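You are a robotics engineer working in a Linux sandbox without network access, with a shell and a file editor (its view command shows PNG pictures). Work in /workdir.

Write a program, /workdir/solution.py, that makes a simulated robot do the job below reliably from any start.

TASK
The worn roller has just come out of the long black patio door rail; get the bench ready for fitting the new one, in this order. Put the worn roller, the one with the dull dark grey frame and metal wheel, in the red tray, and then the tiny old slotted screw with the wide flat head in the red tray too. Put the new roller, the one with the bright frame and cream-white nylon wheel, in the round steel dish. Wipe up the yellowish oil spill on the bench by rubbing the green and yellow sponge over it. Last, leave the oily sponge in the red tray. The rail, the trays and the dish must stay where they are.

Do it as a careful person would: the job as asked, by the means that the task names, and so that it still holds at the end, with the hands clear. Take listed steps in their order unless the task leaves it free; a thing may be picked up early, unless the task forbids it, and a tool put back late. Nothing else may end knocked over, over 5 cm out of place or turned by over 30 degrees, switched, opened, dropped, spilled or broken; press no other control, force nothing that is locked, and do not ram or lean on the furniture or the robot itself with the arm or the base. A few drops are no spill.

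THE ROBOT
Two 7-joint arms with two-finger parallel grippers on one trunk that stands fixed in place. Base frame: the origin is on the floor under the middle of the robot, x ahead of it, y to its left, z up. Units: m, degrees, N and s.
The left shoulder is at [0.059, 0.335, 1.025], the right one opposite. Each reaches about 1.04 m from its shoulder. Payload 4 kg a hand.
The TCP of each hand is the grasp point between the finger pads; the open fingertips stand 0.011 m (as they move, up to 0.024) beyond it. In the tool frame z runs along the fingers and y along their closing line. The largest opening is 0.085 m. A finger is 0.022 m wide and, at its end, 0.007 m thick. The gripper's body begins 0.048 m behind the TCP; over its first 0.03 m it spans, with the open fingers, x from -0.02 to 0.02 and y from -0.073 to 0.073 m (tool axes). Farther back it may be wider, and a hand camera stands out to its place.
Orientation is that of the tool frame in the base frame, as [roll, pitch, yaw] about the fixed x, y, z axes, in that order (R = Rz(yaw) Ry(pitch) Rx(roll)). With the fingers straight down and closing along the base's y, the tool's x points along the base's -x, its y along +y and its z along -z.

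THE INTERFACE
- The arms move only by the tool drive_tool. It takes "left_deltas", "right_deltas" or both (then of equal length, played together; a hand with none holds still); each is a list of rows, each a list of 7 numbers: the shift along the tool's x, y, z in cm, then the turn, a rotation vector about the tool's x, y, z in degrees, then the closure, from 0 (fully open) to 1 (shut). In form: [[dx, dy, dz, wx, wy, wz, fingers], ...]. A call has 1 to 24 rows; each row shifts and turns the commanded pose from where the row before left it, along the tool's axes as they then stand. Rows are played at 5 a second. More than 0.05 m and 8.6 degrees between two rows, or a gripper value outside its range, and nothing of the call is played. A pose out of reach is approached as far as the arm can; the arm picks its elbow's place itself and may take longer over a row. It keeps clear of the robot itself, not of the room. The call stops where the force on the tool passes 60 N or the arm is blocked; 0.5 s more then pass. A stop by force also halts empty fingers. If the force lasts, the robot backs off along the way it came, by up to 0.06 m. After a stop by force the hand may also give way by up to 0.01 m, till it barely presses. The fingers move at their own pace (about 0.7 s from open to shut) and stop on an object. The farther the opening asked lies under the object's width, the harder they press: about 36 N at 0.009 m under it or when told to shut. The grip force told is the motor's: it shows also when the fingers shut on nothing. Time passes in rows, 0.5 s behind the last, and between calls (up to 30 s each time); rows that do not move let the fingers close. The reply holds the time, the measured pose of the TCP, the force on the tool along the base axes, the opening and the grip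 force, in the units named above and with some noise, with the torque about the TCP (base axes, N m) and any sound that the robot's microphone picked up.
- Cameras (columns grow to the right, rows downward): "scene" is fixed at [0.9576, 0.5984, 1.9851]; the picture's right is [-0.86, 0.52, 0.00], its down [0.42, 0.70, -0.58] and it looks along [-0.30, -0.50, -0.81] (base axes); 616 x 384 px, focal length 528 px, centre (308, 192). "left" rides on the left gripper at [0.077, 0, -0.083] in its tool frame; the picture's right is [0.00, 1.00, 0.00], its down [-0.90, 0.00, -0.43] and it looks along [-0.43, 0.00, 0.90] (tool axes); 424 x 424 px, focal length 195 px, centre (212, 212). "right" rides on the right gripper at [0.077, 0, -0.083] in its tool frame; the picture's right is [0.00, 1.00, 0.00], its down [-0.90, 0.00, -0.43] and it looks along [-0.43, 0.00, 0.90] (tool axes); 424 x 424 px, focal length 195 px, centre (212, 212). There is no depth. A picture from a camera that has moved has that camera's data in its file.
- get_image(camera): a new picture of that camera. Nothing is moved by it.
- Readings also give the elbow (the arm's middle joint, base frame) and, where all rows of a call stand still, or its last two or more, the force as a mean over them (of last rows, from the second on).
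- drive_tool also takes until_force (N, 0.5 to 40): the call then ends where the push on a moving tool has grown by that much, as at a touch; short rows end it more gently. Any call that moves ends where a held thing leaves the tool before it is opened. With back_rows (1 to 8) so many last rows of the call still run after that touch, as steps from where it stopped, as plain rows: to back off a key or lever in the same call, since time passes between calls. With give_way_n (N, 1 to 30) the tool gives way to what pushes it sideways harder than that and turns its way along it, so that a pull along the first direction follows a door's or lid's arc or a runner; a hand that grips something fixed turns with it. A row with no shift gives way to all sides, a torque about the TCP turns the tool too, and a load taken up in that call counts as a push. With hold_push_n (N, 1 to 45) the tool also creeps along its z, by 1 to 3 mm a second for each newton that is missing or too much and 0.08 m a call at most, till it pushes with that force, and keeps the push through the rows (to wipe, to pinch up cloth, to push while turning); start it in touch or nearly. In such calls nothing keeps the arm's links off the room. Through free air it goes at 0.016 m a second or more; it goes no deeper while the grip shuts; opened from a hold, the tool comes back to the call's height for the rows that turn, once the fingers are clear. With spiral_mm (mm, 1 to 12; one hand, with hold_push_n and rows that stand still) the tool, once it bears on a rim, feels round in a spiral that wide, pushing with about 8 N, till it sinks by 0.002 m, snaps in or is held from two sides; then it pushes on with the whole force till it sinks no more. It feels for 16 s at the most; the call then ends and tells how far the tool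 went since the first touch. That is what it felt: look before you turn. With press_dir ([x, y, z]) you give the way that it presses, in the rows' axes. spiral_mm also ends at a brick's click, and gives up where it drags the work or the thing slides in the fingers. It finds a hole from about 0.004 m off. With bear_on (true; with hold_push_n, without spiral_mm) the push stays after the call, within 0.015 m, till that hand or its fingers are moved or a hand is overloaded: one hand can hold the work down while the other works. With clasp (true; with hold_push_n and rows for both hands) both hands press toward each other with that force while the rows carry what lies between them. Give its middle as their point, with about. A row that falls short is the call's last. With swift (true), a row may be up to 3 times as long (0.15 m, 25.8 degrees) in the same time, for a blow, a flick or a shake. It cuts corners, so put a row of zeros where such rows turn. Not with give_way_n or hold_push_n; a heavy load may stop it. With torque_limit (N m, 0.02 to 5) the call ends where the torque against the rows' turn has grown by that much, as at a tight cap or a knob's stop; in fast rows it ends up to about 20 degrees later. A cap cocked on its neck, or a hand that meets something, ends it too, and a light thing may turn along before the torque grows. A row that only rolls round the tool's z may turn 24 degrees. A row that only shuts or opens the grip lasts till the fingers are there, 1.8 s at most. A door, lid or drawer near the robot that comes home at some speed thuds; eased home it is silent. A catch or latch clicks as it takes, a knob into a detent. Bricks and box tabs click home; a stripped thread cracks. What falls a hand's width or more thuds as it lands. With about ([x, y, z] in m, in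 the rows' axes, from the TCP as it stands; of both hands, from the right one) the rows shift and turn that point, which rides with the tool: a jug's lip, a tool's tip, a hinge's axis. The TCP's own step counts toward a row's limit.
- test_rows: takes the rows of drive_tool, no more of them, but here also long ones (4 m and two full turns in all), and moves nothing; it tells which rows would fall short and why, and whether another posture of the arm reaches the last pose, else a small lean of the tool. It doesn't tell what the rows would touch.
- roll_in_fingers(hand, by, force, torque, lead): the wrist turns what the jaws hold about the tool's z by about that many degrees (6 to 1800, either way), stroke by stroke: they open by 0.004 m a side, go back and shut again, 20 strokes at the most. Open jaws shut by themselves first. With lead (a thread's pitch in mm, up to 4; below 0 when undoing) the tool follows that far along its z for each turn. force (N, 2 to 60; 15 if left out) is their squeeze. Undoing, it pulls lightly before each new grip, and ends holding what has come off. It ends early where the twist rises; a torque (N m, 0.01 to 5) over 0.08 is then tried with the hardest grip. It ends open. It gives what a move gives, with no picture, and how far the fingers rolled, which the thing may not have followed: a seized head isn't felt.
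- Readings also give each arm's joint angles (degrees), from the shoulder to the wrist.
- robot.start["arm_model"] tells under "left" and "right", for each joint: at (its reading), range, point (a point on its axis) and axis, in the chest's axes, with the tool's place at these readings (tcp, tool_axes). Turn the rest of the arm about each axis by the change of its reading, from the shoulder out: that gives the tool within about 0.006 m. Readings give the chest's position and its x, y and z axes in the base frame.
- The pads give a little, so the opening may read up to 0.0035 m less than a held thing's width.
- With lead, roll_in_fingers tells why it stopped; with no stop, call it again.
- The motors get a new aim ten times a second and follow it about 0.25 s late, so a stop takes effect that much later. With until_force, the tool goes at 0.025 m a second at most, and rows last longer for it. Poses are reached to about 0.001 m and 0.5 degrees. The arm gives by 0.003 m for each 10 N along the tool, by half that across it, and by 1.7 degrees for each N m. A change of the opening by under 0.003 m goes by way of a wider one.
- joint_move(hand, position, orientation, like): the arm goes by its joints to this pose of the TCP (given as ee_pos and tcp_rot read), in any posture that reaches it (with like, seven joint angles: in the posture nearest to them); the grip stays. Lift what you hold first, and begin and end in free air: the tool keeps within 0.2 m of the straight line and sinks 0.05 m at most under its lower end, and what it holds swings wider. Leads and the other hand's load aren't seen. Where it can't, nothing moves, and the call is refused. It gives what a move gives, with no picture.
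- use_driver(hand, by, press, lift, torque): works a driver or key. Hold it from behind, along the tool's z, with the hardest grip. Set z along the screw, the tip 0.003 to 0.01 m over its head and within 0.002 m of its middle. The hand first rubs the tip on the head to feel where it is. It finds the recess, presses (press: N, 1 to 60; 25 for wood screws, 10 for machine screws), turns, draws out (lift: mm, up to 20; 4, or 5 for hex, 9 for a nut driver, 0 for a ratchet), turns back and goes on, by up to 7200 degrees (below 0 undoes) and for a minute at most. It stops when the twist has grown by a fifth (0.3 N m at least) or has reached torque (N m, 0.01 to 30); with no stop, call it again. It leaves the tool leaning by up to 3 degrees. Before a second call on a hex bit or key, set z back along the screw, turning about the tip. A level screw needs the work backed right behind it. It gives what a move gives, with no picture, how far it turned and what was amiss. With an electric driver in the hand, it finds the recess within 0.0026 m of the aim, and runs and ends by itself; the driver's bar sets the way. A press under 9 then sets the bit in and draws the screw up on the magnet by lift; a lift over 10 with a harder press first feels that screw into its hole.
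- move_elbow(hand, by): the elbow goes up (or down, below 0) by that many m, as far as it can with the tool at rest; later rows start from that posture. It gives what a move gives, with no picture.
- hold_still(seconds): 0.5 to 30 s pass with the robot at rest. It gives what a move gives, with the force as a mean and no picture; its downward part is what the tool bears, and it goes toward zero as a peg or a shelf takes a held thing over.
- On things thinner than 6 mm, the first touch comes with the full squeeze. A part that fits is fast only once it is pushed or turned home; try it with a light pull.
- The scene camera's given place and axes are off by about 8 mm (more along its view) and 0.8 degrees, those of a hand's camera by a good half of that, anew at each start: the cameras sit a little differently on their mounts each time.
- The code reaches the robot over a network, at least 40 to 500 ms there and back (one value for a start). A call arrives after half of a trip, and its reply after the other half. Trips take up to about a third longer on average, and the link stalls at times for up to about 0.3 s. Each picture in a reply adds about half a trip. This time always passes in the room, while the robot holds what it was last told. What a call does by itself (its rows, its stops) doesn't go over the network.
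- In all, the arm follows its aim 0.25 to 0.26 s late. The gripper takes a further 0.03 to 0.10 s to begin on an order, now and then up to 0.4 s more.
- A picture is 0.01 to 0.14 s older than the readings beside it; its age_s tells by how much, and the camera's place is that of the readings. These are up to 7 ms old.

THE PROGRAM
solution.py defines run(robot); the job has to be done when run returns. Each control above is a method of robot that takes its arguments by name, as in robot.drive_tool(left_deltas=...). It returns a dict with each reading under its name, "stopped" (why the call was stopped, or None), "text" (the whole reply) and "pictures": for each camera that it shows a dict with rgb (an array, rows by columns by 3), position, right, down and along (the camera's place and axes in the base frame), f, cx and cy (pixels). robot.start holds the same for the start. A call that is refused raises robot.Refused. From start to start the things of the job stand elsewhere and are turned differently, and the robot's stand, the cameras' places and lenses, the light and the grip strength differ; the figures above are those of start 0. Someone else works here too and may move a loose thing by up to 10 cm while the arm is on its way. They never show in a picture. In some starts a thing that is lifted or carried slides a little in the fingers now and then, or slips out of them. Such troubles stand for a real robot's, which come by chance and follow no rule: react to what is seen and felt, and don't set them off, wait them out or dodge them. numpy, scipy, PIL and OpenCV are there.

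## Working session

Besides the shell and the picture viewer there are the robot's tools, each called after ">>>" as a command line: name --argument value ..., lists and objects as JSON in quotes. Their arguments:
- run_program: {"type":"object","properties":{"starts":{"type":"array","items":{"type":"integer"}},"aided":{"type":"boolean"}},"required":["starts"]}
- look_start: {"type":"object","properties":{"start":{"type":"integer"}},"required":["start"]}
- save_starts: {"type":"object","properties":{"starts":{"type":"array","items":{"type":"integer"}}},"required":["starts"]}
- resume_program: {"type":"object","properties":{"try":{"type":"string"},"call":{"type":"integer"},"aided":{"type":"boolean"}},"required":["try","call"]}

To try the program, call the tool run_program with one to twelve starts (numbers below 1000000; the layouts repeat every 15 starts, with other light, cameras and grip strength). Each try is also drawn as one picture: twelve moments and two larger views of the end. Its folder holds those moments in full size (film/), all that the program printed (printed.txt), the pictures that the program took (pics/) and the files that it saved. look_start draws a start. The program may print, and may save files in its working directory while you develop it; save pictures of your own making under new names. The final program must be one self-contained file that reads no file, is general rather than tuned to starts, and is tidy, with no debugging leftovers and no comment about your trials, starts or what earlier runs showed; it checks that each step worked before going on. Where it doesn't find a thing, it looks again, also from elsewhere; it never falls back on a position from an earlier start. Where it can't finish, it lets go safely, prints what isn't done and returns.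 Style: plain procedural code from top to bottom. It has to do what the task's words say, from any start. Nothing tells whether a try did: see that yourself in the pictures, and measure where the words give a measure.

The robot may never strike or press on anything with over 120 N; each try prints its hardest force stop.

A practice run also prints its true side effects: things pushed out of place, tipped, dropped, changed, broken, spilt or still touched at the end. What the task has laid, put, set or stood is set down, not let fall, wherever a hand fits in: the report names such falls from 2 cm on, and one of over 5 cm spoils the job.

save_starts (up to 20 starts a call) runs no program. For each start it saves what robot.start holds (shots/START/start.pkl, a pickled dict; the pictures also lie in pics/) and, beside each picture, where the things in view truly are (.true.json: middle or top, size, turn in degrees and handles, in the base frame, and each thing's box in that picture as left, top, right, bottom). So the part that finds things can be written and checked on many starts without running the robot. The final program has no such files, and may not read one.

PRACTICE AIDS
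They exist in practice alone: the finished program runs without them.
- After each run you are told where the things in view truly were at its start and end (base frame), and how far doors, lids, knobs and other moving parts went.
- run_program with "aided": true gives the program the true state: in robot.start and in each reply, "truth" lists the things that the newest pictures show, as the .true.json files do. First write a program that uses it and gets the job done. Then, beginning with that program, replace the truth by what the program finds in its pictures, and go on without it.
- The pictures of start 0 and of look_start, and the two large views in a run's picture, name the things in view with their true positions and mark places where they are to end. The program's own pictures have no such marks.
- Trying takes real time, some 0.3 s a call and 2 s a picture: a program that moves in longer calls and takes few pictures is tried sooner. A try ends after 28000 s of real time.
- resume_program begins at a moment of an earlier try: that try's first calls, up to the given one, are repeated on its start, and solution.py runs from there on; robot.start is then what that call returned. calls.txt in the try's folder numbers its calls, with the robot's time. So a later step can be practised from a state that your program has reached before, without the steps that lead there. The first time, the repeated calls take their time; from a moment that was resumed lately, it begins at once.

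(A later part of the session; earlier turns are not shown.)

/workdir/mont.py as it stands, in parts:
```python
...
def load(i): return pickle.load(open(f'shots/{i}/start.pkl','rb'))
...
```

View /workdir/v/m0.png

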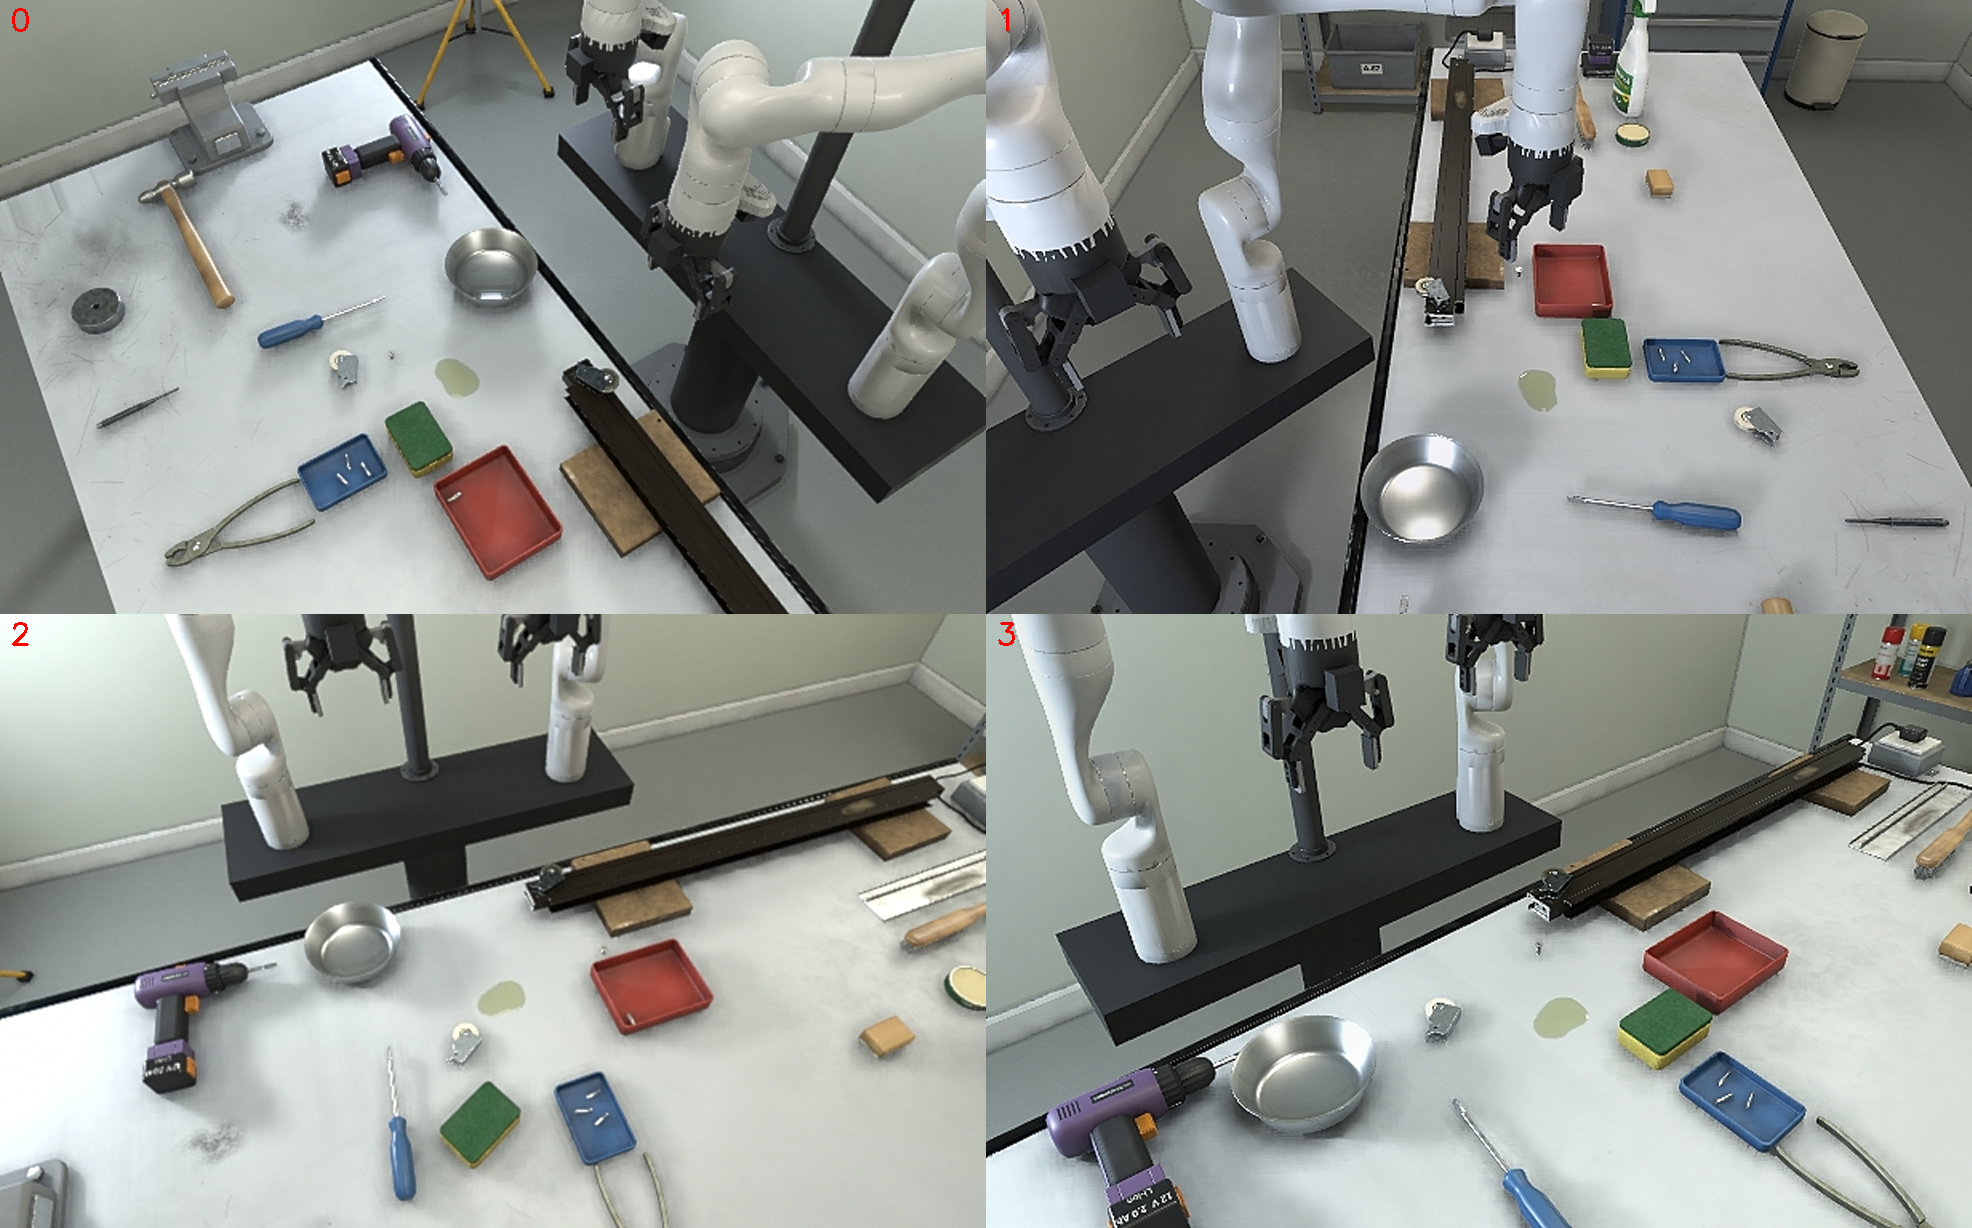

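View /workdir/v/m1.png

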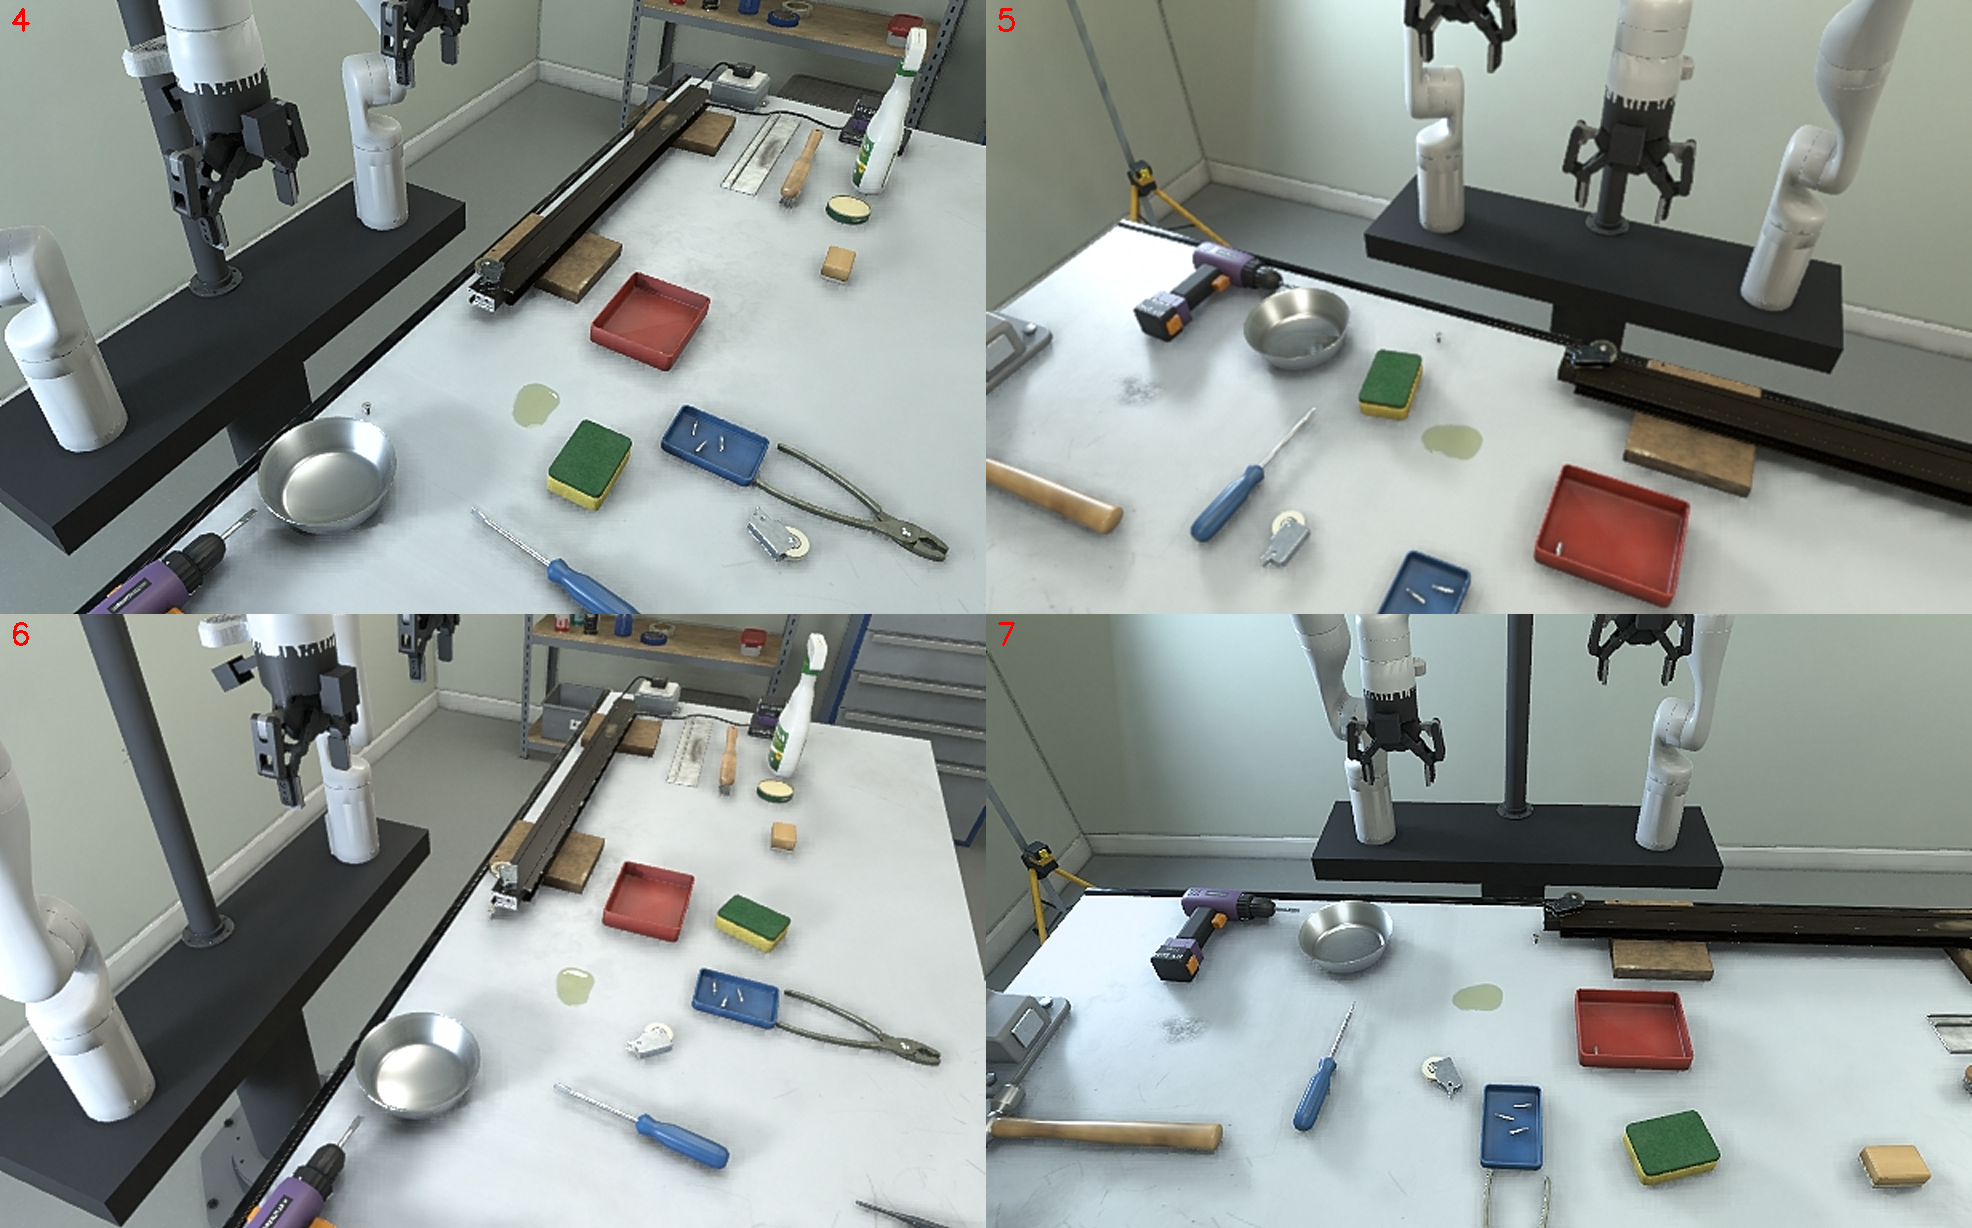

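View /workdir/v/m2.png

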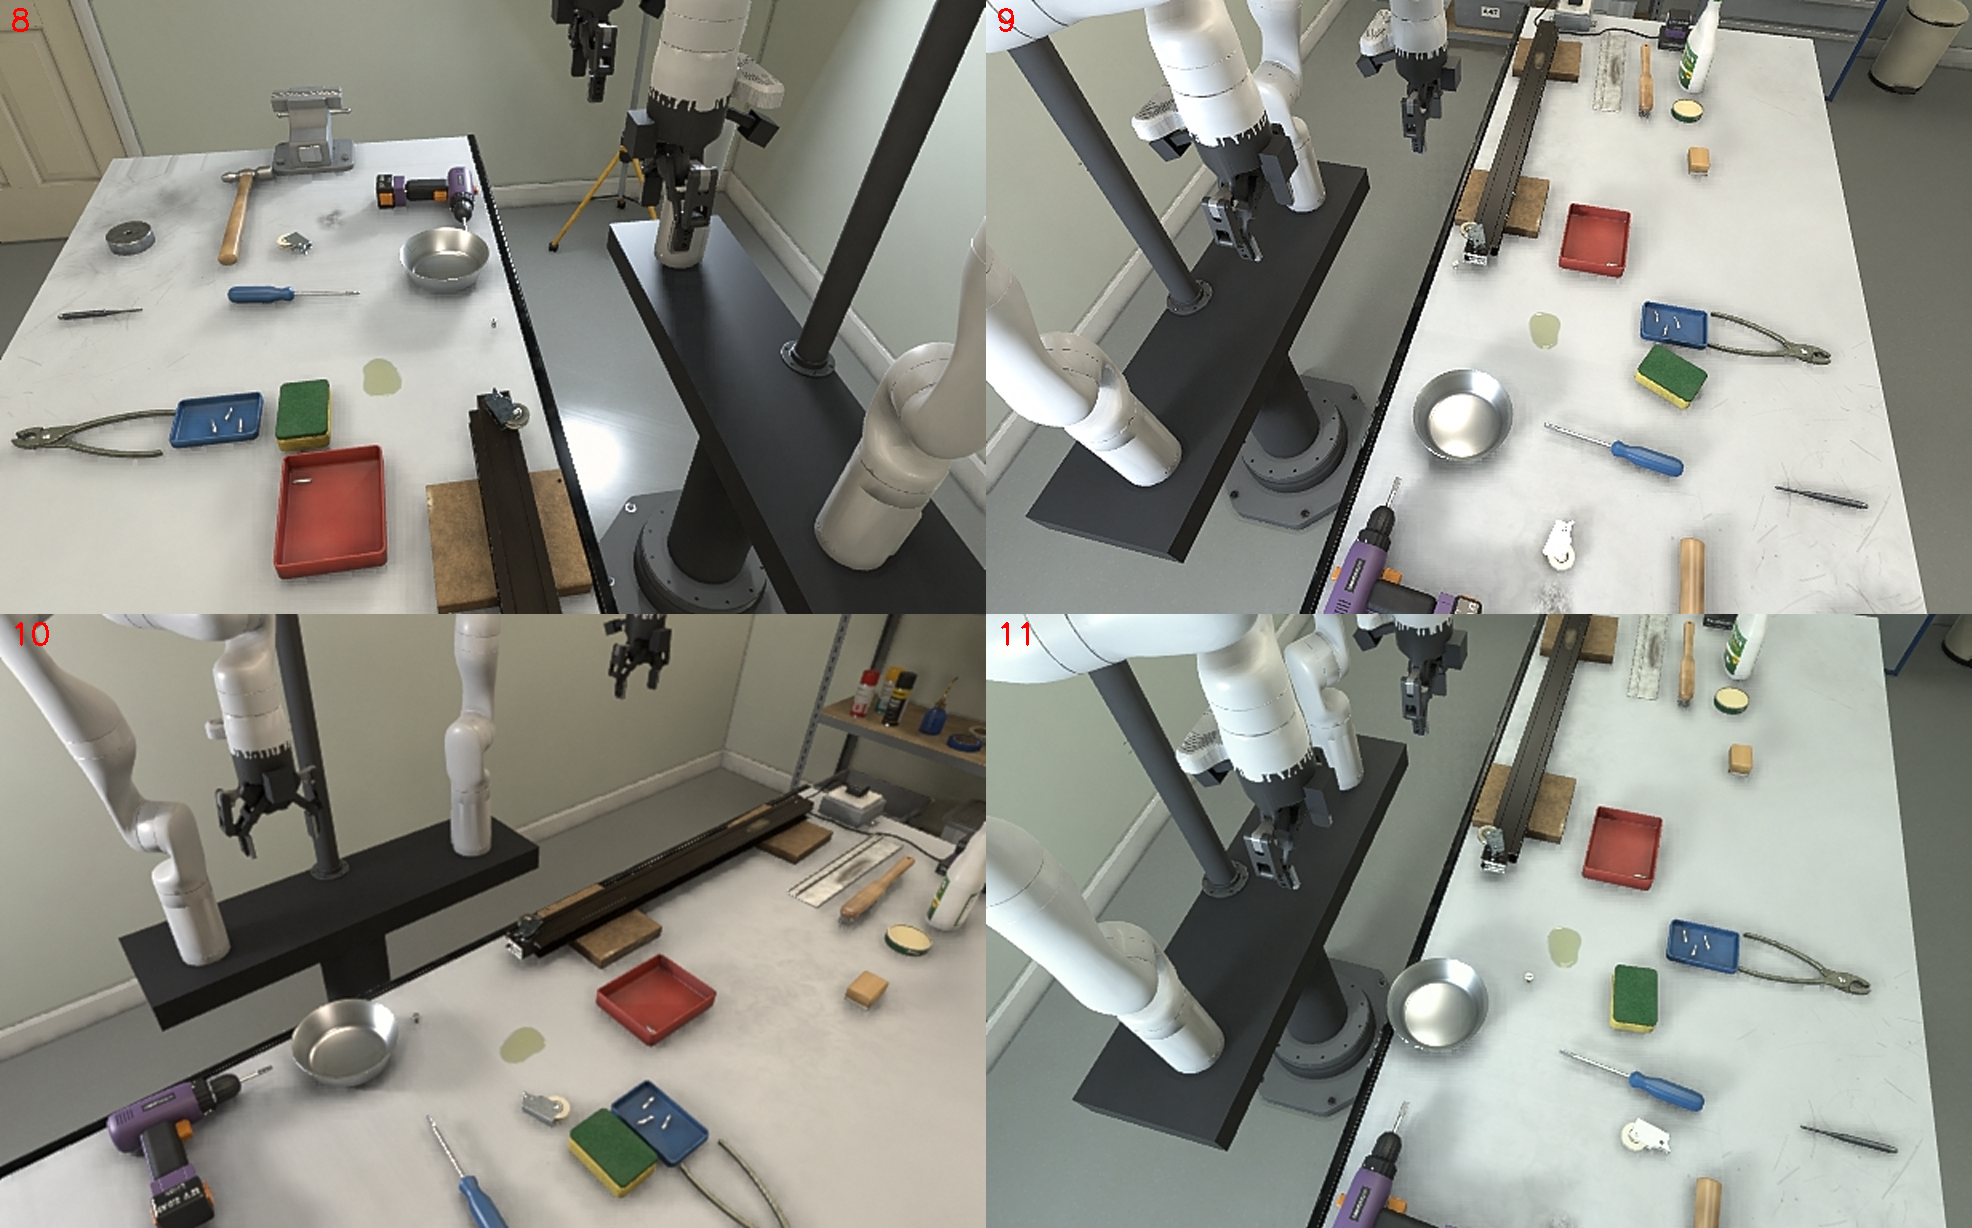

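View /workdir/v/m3.png

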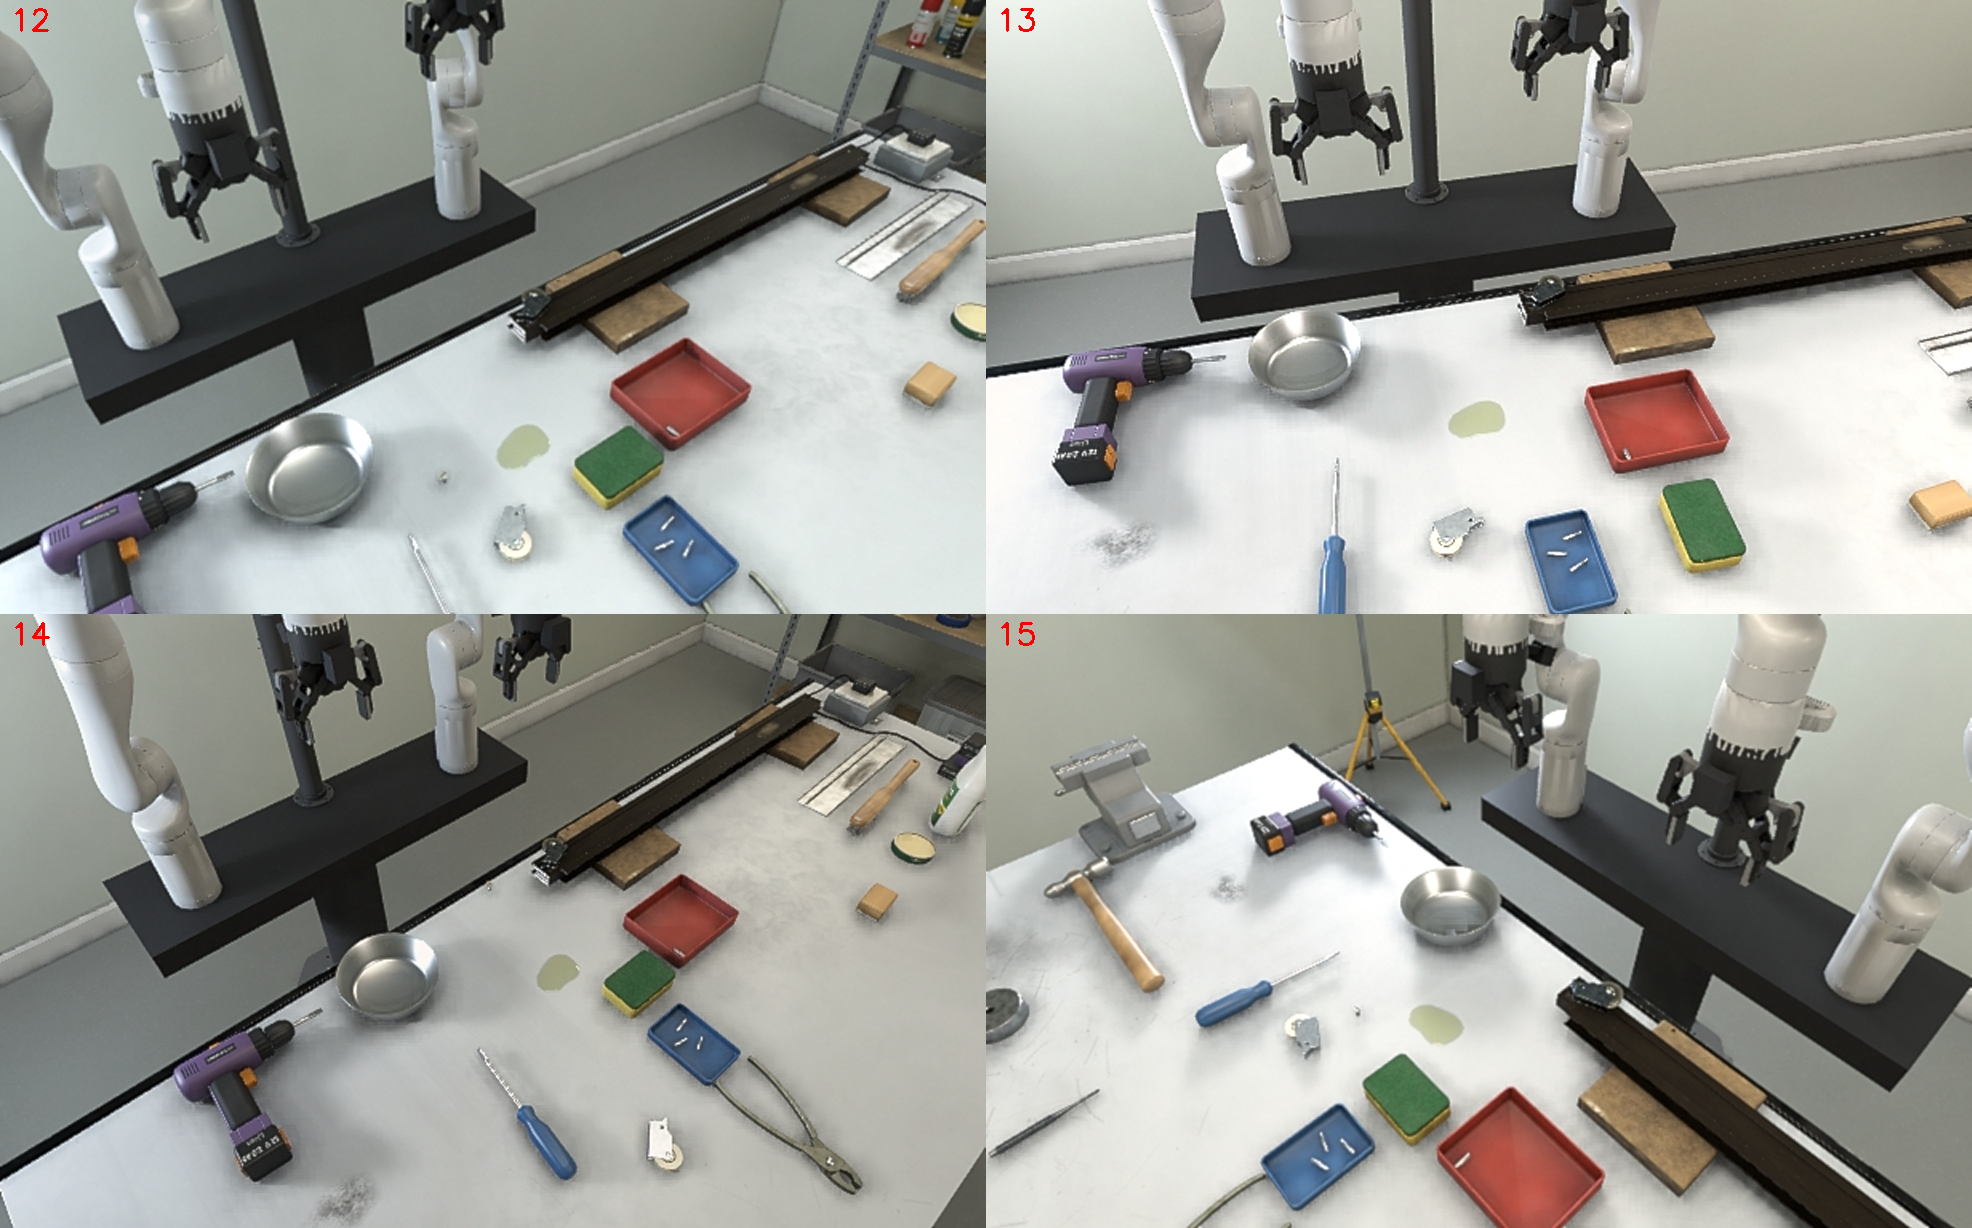

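```bash
cd /workdir; cat > solution.py <<'E'
import numpy as np, pickle, time, os
from scipy.spatial.transform import Rotation as Rot
S={}
def pose(h):
    r=S['r']; return np.array(r[h+'_ee_pos']), Rot.from_euler('xyz',r[h+'_tcp_rot'],degrees=True).as_matrix()
def down(yaw,tilt=0):
    return Rot.from_euler('z',yaw,degrees=True).as_matrix()@Rot.from_euler('y',-tilt,degrees=True).as_matrix()@np.diag([-1.,1,-1])
def rows(p0,R0,p1,R1,g,step=0.04,ang=8):
    w=Rot.from_matrix(R0.T@R1).as_rotvec()
    n=int(max(1,np.ceil(np.linalg.norm(p1-p0)/step),np.ceil(np.degrees(np.linalg.norm(w))/ang)))
    out=[];R=R0
    for i in range(n):
        out.append([*(R.T@(p1-p0)/n*100),*np.degrees(w/n),g]); R=R@Rot.from_rotvec(w/n).as_matrix()
    return [[float(x) for x in r] for r in out]
def go(robot,h,p,R,g=0,**k):
    rs=rows(*pose(h),np.array(p),R,g)
    for i in range(0,len(rs),24):
        t=time.time()
        S['r']=robot.drive_tool(**{h+'_deltas':rs[i:i+24]},**k)
    q,Q=pose(h); r=S['r']
    print('go',h,np.round(p,3),len(rs),'err',np.round((q-p)*1000,1),np.round(np.degrees(Rot.from_matrix(R.T@Q).as_rotvec()),2),r['stopped'],r['time'],r[h+'_joint angles'],list(r['pictures']),round(time.time()-t,1))
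log=[]
def pic(robot,c):
    t=time.time(); r=robot.get_image(camera=c); log.append(r); print('pic',c,round(time.time()-t,1)); return r
def run(robot):
    S['r']=robot.start
    print(os.getcwd(),[x for x in dir(robot) if x[0]!='_'])
    go(robot,'left',[0.518,0.133,1.02],down(0))
    print(S['r']['text'])
    r=pic(robot,'left'); print(r['text'],r.keys())
    go(robot,'left',[0.518,0.133,0.96],down(20)); pic(robot,'left')
    print(robot.test_rows(left_deltas=[[-50,0,0,0,0,0,0]]))
    go(robot,'left',[0.518,0.133,1.05],down(20))
    go(robot,'left',[0.72,0.2,1.0],down(0)); pic(robot,'left')
    go(robot,'left',[0.72,0.2,1.0],down(0),1); pic(robot,'left'); print(S['r']['text'])
    go(robot,'left',[0.45,0.35,1.1],down(0),0)
    go(robot,'right',[0.65,-0.08,1.0],down(0)); pic(robot,'right')
    go(robot,'right',[0.737,-0.081,0.92],down(0,10)); pic(robot,'right')
    go(robot,'right',[0.80,-0.09,0.93],down(0,20)); pic(robot,'right'); pic(robot,'scene')
    go(robot,'right',[0.65,-0.08,1.0],down(0))
    go(robot,'right',[0.53,-0.13,1.0],down(0)); pic(robot,'right')
    go(robot,'left',[0.53,0.25,1.1],down(-90,0))
    go(robot,'left',[0.53,0.10,1.1],down(-90,60)); pic(robot,'left')
    go(robot,'right',[0.53,-0.13,1.0],down(0),1); pic(robot,'left')
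    go(robot,'right',[0.53,-0.13,1.0],down(90),1); pic(robot,'left')
    go(robot,'right',[0.53,-0.13,1.0],down(90),0.6); pic(robot,'left')
    go(robot,'right',[0.53,-0.13,1.0],down(90),0); pic(robot,'left')
    go(robot,'right',[0.53,-0.13,1.0],down(179),0); pic(robot,'left')
    pickle.dump(log,open('log.pkl','wb'))
E
```

```text
(no output)
```

>>> run_program --starts '[0]' --aided true

```text
start 0: the program ran to its end; ended at 37 s after 34 calls; force stops 0; side effects: sponge was laid on the spill, not wiped over it; picture: runs/002_start0/film.png
truly, at the start (base frame, m): worn door roller middle [0.518, 0.133, 0.918], turned -70.0 degrees; red scrap tray middle [0.73, 0.22, 0.875], turned -90.0 degrees; new nylon roller middle [0.809, -0.09, 0.867], turned 63.0 degrees; parts dish middle [0.526, -0.133, 0.882], turned 87.0 degrees; sponge middle [0.77, 0.07, 0.876]; worn wheel at the rail's vice end middle [0.502, 0.149, 0.918], turned to 0.0 degrees (shut 0.0, open 360.0); deck board offcut middle [0.538, 0.284, 0.872], turned -90.0 degrees; driver chuck middle [0.503, -0.379, 0.885], turned to -0.0 degrees (shut 0.0, open 360.0); patio door rail middle [0.529, 0.52, 0.898], turned -90.0 degrees; torque collar middle [0.501, -0.406, 0.885], turned to 80.0 degrees (shut 0.0, open 240.0)
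truly, at the end (base frame, m): worn door roller middle [0.518, 0.133, 0.918], turned -70.0 degrees; red scrap tray middle [0.73, 0.22, 0.875], turned -90.0 degrees; old slotted screw middle [0.737, -0.081, 0.868], turned -77.0 degrees; new nylon roller middle [0.809, -0.09, 0.867], turned 63.0 degrees; parts dish middle [0.526, -0.133, 0.882], turned 87.0 degrees; sponge middle [0.77, 0.07, 0.876]; worn wheel at the rail's vice end middle [0.502, 0.149, 0.918], turned to 0.0 degrees (shut 0.0, open 360.0); deck board offcut middle [0.538, 0.284, 0.872], turned -90.0 degrees; driver chuck middle [0.503, -0.379, 0.885], turned to -0.0 degrees (shut 0.0, open 360.0); torque collar middle [0.501, -0.406, 0.885], turned to 80.0 degrees (shut 0.0, open 240.0); nylon roller wheel middle [0.808, -0.113, 0.867], turned to -0.0 degrees (shut 0.0, open 360.0); driver trigger middle [0.539, -0.444, 0.885], slid to -0.0 (shut 0.0, open 0.008); old hollow rivet middle [0.77, 0.17, 0.866], turned -90.0 degrees; flat screwdriver middle [0.801, -0.195, 0.873], turned 173.0 degrees; orange front battery latch middle [0.643, -0.448, 0.885], turned to -0.0 degrees (shut 0.0, open 7.0); cordless driver middle [0.549, -0.47, 0.885], turned 86.0 degrees
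truly, parts that move: worn wheel at the rail's vice end turns from 0 (shut) to 360 (open) degrees: 0 at the start, 0 to 0 on the way, 0 at the end; driver chuck turns from 0 (shut) to 360 (open) degrees: -0 at the start, -0 to -0 on the way, -0 at the end; torque collar turns from 0 (shut) to 240 (open) degrees: 80 at the start, 80 to 80 on the way, 80 at the end; nylon roller wheel turns from 0 (shut) to 360 (open) degrees: -0 at the start, -0 to -0 on the way, -0 at the end; pliers handle turns from 0 (shut) to 26 (open) degrees: 11 at the start, 11 to 11 on the way, 11 at the end; orange front battery latch turns from 0 (shut) to 7 (open) degrees: -0 at the start, -0 to -0 on the way, -0 at the end; driver trigger slides from 0 (shut) to 8 (open) mm: -0 at the start, -0 to -0 on the way, -0 at the end
, -0.01]
left_width: 0.0
left_grasp_force: 28.7
left_joint angles: [8.9, 63.3, -28.6, 11.4, 26.8, 106.7, 165.3]
left_elbow: [0.4286, 0.2784, 1.2157]
right_ee_pos: [0.3612, -0.1047, 1.1596]
right_tcp_rot: [180.0, 0.0, 180.0]
right_wrist_force: [0.6, -0.7, 0.6]
right_wrist_torque: [-0.02, 0.0, 0.01]
right_width: 0.0854
right_grasp_force: 0.0
right_joint angles: [36.3, 8.6, -0.3, 76.2, 0.0, 95.1, 143.4]
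right_elbow: [0.1139, -0.2981, 1.441]
left joints allow a turn about the tool's z of: [10.0, -340.0]
chest position: [0.0002, 0.0, 1.0248]
chest axes: [[1.0, 0.0, 0.0], [0.0, 1.0, 0.0], [0.0, 0.0, 1.0]]
go left [0.45 0.35 1.1 ] 9 err [ 0.7 -1.8 -2. ] [ 0.2 -0.5  0. ] None 12.2 [-32.8, 13.8, -38.7, 84.3, 8.5, 84.4, 174.1] [] 2.9
go right [ 0.65 -0.08  1.  ] 9 err [ 2.1 -1.1 -0.5] [-0.   0.1  0. ] None 14.7 [23.3, 51.4, 2.3, 34.5, -1.9, 94.2, 158.0] [] 2.8
pic right 1.0
go right [ 0.737 -0.081  0.92 ] 3 err [ 0.1 -0.6 -0.6] [ 0.18  0.1  -0.1 ] None 16.5 [22.5, 58.3, 3.3, 35.5, 0.9, 77.0, 158.9] [] 1.9
pic right 0.8
go right [ 0.8  -0.09  0.93] 2 err [-0.1  1.3  1.8] [-0.23 -0.3   0.19] None 18.1 [21.8, 59.5, 4.4, 33.4, 3.1, 68.1, 159.0] [] 1.3
pic right 1.1
pic scene 1.1
go right [ 0.65 -0.08  1.  ] 5 err [-2.9  0.8  1.2] [ 0.2 -0.  -0.1] None 20.4 [23.9, 50.5, 2.5, 36.2, -1.7, 93.4, 157.7] [] 1.6
go right [ 0.53 -0.13  1.  ] 4 err [ 1.4 -1.7 -0.2] [-0.1  0.  -0. ] None 22.0 [24.1, 29.5, 2.5, 75.6, -1.4, 74.9, 158.5] [] 1.5
pic right 0.9
go left [0.53 0.25 1.1 ] 12 err [-34.   41.2   0.2] [ -0.19  -0.26 -37.5 ] None 24.7 [-31.9, 57.0, -113.5, 74.9, 60.5, 117.5, 175.0] [] 2.2
go left [0.53 0.1  1.1 ] 9 err [-17.4  84.5  -1.3] [ -8.86  25.66 -15.01] None 26.6 [-21.0, 83.2, -150.9, 86.1, 78.3, 117.3, 175.3] [] 2.2
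pic left 1.2
go right [ 0.53 -0.13  1.  ] 1 err [0.1 0.1 0. ] [-0.   0.2  0.1] None 28.4 [24.3, 29.6, 2.5, 75.4, -1.4, 75.2, 158.1] [] 1.3
pic left 1.1
go right [ 0.53 -0.13  1.  ] 12 err [-0.8  1.  -1.4] [ 0.25 -0.26 20.4 ] None 31.8 [-7.4, 72.6, -114.9, 74.8, 78.3, 117.5, 175.5] [] 3.5
pic left 1.2
go right [ 0.53 -0.13  1.  ] 3 err [-2.2  1.9 -1.5] [ 0.22 -0.06 20.3 ] None 33.6 [-7.2, 72.5, -114.7, 74.9, 78.1, 117.5, 175.3] [] 1.3
pic left 0.9
go right [ 0.53 -0.13  1.  ] 3 err [-3.1  1.3 -1.9] [ 0.38 -0.44 19.9 ] None 35.3 [-7.6, 72.6, -114.9, 75.6, 78.0, 117.1, 175.4] [] 1.3
pic left 0.9
go right [ 0.53 -0.13  1.  ] 14 err [-3.9  2.  -2.1] [ 6.800e-01 -6.000e-02  1.084e+02] None 36.5 [-7.6, 72.6, -114.9, 75.7, 78.0, 117.1, 175.7] [] 1.0
pic left 0.8
```

```bash
cd /workdir; ls runs/002_start0 runs/002_start0/pics; cut -c1-900 runs/002_start0/printed.txt | head -60; cat runs/002_start0/calls.txt | head -8
```

```text
runs/002_start0:
calls.txt
film
film.png
log.pkl
pics
printed.txt
solution.py

runs/002_start0/pics:
000_left.json
000_left.png
000_right.json
000_right.png
000_scene.json
000_scene.png
002_left.json
002_left.png
004_left.json
004_left.png
009_left.json
009_left.png
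011_left.json
011_left.png
015_right.json
015_right.png
017_right.json
017_right.png
020_right.json
020_right.png
021_scene.json
021_scene.png
024_right.json
024_right.png
028_left.json
028_left.png
030_left.json
030_left.png
033_left.json
033_left.png
035_left.json
035_left.png
037_left.json
037_left.png
039_left.json
039_left.png
/workdir/runs/002_start0 ['Refused', 'start']
go left [0.518 0.133 1.02 ] 4 err [-0.3  0.7  0.9] [-0.   0.2  0.1] None 1.4 [2.2, 31.7, -36.5, 74.5, 18.5, 79.8, 142.2] [] 1.4
time: 1.4
left_ee_pos: [0.5177, 0.1337, 1.0209]
left_tcp_rot: [-180.0, -0.2, 179.9]
left_wrist_force: [0.2, 0.2, -0.1]
left_wrist_torque: [0.05, -0.03, -0.02]
left_width: 0.0853
left_grasp_force: 0.0
left_joint angles: [2.2, 31.7, -36.5, 74.5, 18.5, 79.8, 142.2]
left_elbow: [0.2804, 0.3258, 1.3842]
right_ee_pos: [0.3612, -0.1047, 1.1596]
right_tcp_rot: [180.0, 0.0, 180.0]
right_wrist_force: [0.2, 0.2, -0.1]
right_wrist_torque: [-0.02, -0.01, 0.0]
right_width: 0.0854
right_grasp_force: 0.1
right_joint angles: [36.3, 8.6, -0.3, 76.2, 0.1, 95.1, 143.3]
right_elbow: [0.1139, -0.2981, 1.441]
left joints allow a turn about the tool's z of: [60.0, -360.0]
chest position: [0.0002, 0.0, 1.0248]
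chest axes: [[1.0, 0.0, 0.0], [0.0, 1.0, 0.0], [0.0, 0.0, 1.0]]
pic left 0.9
taken dict_keys(['stopped', 'text', 'taken', 'truth', 'pictures'])
go left [0.518 0.133 0.96 ] 3 err [ 1.3  0.2 -0.8] [-0.1  0.  -0.2] None 3.1 [4.7, 33.5, -30.7, 81.9, 17.6, 69.5, 122.3] [] 1.2
pic left 1.1
{'stopped': None, 'text': 'left hand would fall short: row 1 (row 1: joint 4 at its end (1 is at the shoulder); short by 0.256 m and 0.0 degrees; no clear posture reaches the last pose from here)', 'left hand would fall short': 'row 1 (row 1: joint 4 at its end (1 is at the shoulder); short by 0.256 m and 0.0 degrees; no clear posture reaches the last pose from here)', 'truth': [{'name': 'worn door roller', 'centre': [0.518, 0.133, 0.918], 'size': [0.056, 0.029, 0.013], 'yaw': -70.0, 'tilt': 0, 'foot_top_z': [0.912, 0.925]}, {'name': 'red scrap tray', 'centre': [0.73, 0.22, 0.875], 'size': [0.15, 0.12, 0.03], 'yaw': -90.0, 'tilt': 0, 'foot_top_z': [0.86, 0.89]}, {'name': 'new nylon roller', 'centre': [0.809, -0.09, 0.867], 'size': [0.056, 0.029, 0.013], 'yaw': 63.0, 'tilt': 0, 'foot_top_z': [0.86, 0.873]}, {'name': 'parts dish', 'centre': [0.526, -0.133, 0.882], 'size': [0.15, 0.146, 0.0
go left [0.518 0.133 1.05 ] 3 err [-2.5  0.3  0.6] [ 0.2 -0.3  0. ] None 5.1 [4.6, 29.2, -32.4, 71.4, 15.3, 83.2, 124.7] [] 1.1
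go left [0.72 0.2  1.  ] 6 err [ 0.  -0.9  0.3] [0.2 0.2 0.3] None 7.3 [8.8, 63.6, -28.9, 10.5, 26.7, 107.3, 166.2] [] 2.4
pic left 0.9
go left [0.72 0.2  1.  ] 1 err [ 0.3 -1.1 -0.9] [-0.3  0.  -0.2] None 9.1 [8.9, 63.3, -28.6, 11.4, 26.8, 106.7, 165.3] [] 1.3
pic left 1.0
time: 9.1
left_ee_pos: [0.7203, 0.1989, 0.9991]
left_tcp_rot: [179.7, 0.0, -179.8]
left_wrist_force: [-0.4, 0.1, 0.7]
left_wrist_torque: [0.02, -0.02, -0.01]
left_width: 0.0
left_grasp_force: 28.7
left_joint angles: [8.9, 63.3, -28.6, 11.4, 26.8, 106.7, 165.3]
left_elbow: [0.4286, 0.2784, 1.2157]
right_ee_pos: [0.3612, -0.1047, 1.1596]
right_tcp_rot: [180.0, 0.0, 180.0]
right_wrist_force: [0.6, -0.7, 0.6]
right_wrist_torque: [-0.02, 0.0, 0.01]
right_width: 0.0854
right_grasp_force: 0.0
right_joint angles: [36.3, 8.6, -0.3, 76.2, 0.0, 95.1, 143.4]
right_elbow: [0.1139, -0.2981, 1.441]
left joints allow a turn about the tool's z of: [10.0, -340.0]
chest position: [0.0002, 0.0, 1.0248]
chest axes: [[1.0, 0.0, 0.0], [0.0, 1.0, 0.0], [0.0, 0.0, 1.0]]
go left [0.45 0.35 1.1 ] 9 err [ 0.7 -1.8 -2. ] [ 0.2 -0.5  0. ] None 12.2 [-32.8, 13.8, -38.7, 84.3, 8.5, 84.4, 174.1] [] 2.9
go right [ 0.65 -0.08  1.  ] 9 err [ 2.1 -1.1 -0.5] [-0.   0.1  0. ] None 14.7 [23.3, 51.4, 2.3, 34.5, -1.9, 94.2, 158.0] [] 2.8
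pic right 1.0
go right [ 0.737 -0.081  0.92 ] 3 err [ 0.1 -0.6 -0.6] [ 0.18  0.1  -0.1 ] None 16.5 [22.5, 58.3, 3.3, 35.5, 0.9, 77.0, 158.9] [] 1.9
pic right 0.8
go right [ 0.8  -0.09  0.93] 2 err [-0.1  1.3  1.8] [-0.23 -0.3   0.19] None 18.1 [21.8, 59.5, 4.4, 33.4, 3.1, 68.1, 159.0] [] 1.3
pic right 1.1
pic scene 1.1
1 1.4 s drive_tool
2 1.7 s get_image
3 3.1 s drive_tool
4 3.5 s get_image
5 3.8 s test_rows
6 5.1 s drive_tool
7 7.3 s drive_tool
8 7.5 s get_image
```

```bash
cd /workdir; cat > tile.py <<'E'
import cv2,numpy as np
def tile(ims,name,cols=3,scale=1.5,labels=None):
    out=[]
    H=max(i.shape[0] for i in ims);W=max(i.shape[1] for i in ims)
    for k,im in enumerate(ims):
        if im.ndim==2: im=np.dstack([im]*3)
        c=np.zeros((H,W,3),np.uint8); c[:im.shape[0],:im.shape[1]]=np.clip(im,0,255).astype(np.uint8)[:,:,::-1]
        c=cv2.resize(c,None,fx=scale,fy=scale,interpolation=cv2.INTER_CUBIC if scale>=1 else cv2.INTER_AREA)
        cv2.putText(c,str(labels[k] if labels else k),(5,18),0,.6,(0,0,255),2); out.append(c)
    while len(out)%cols: out.append(out[0]*0)
    cv2.imwrite('/workdir/v/'+name+'.png',np.vstack([np.hstack(out[i:i+cols]) for i in range(0,len(out),cols)]))
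E
python3 -c "
import pickle;from tile import *
L=pickle.load(open('runs/002_start0/log.pkl','rb'))
ims=[list(r['pictures'].values())[0]['rgb'][:,:424] for r in L]
tile([ims[i] for i in (0,1,2,3,4,5,6,8)],'a',4,1.2);tile(ims[9:],'b',3,1.2)
"
```

```text
(no output)
```

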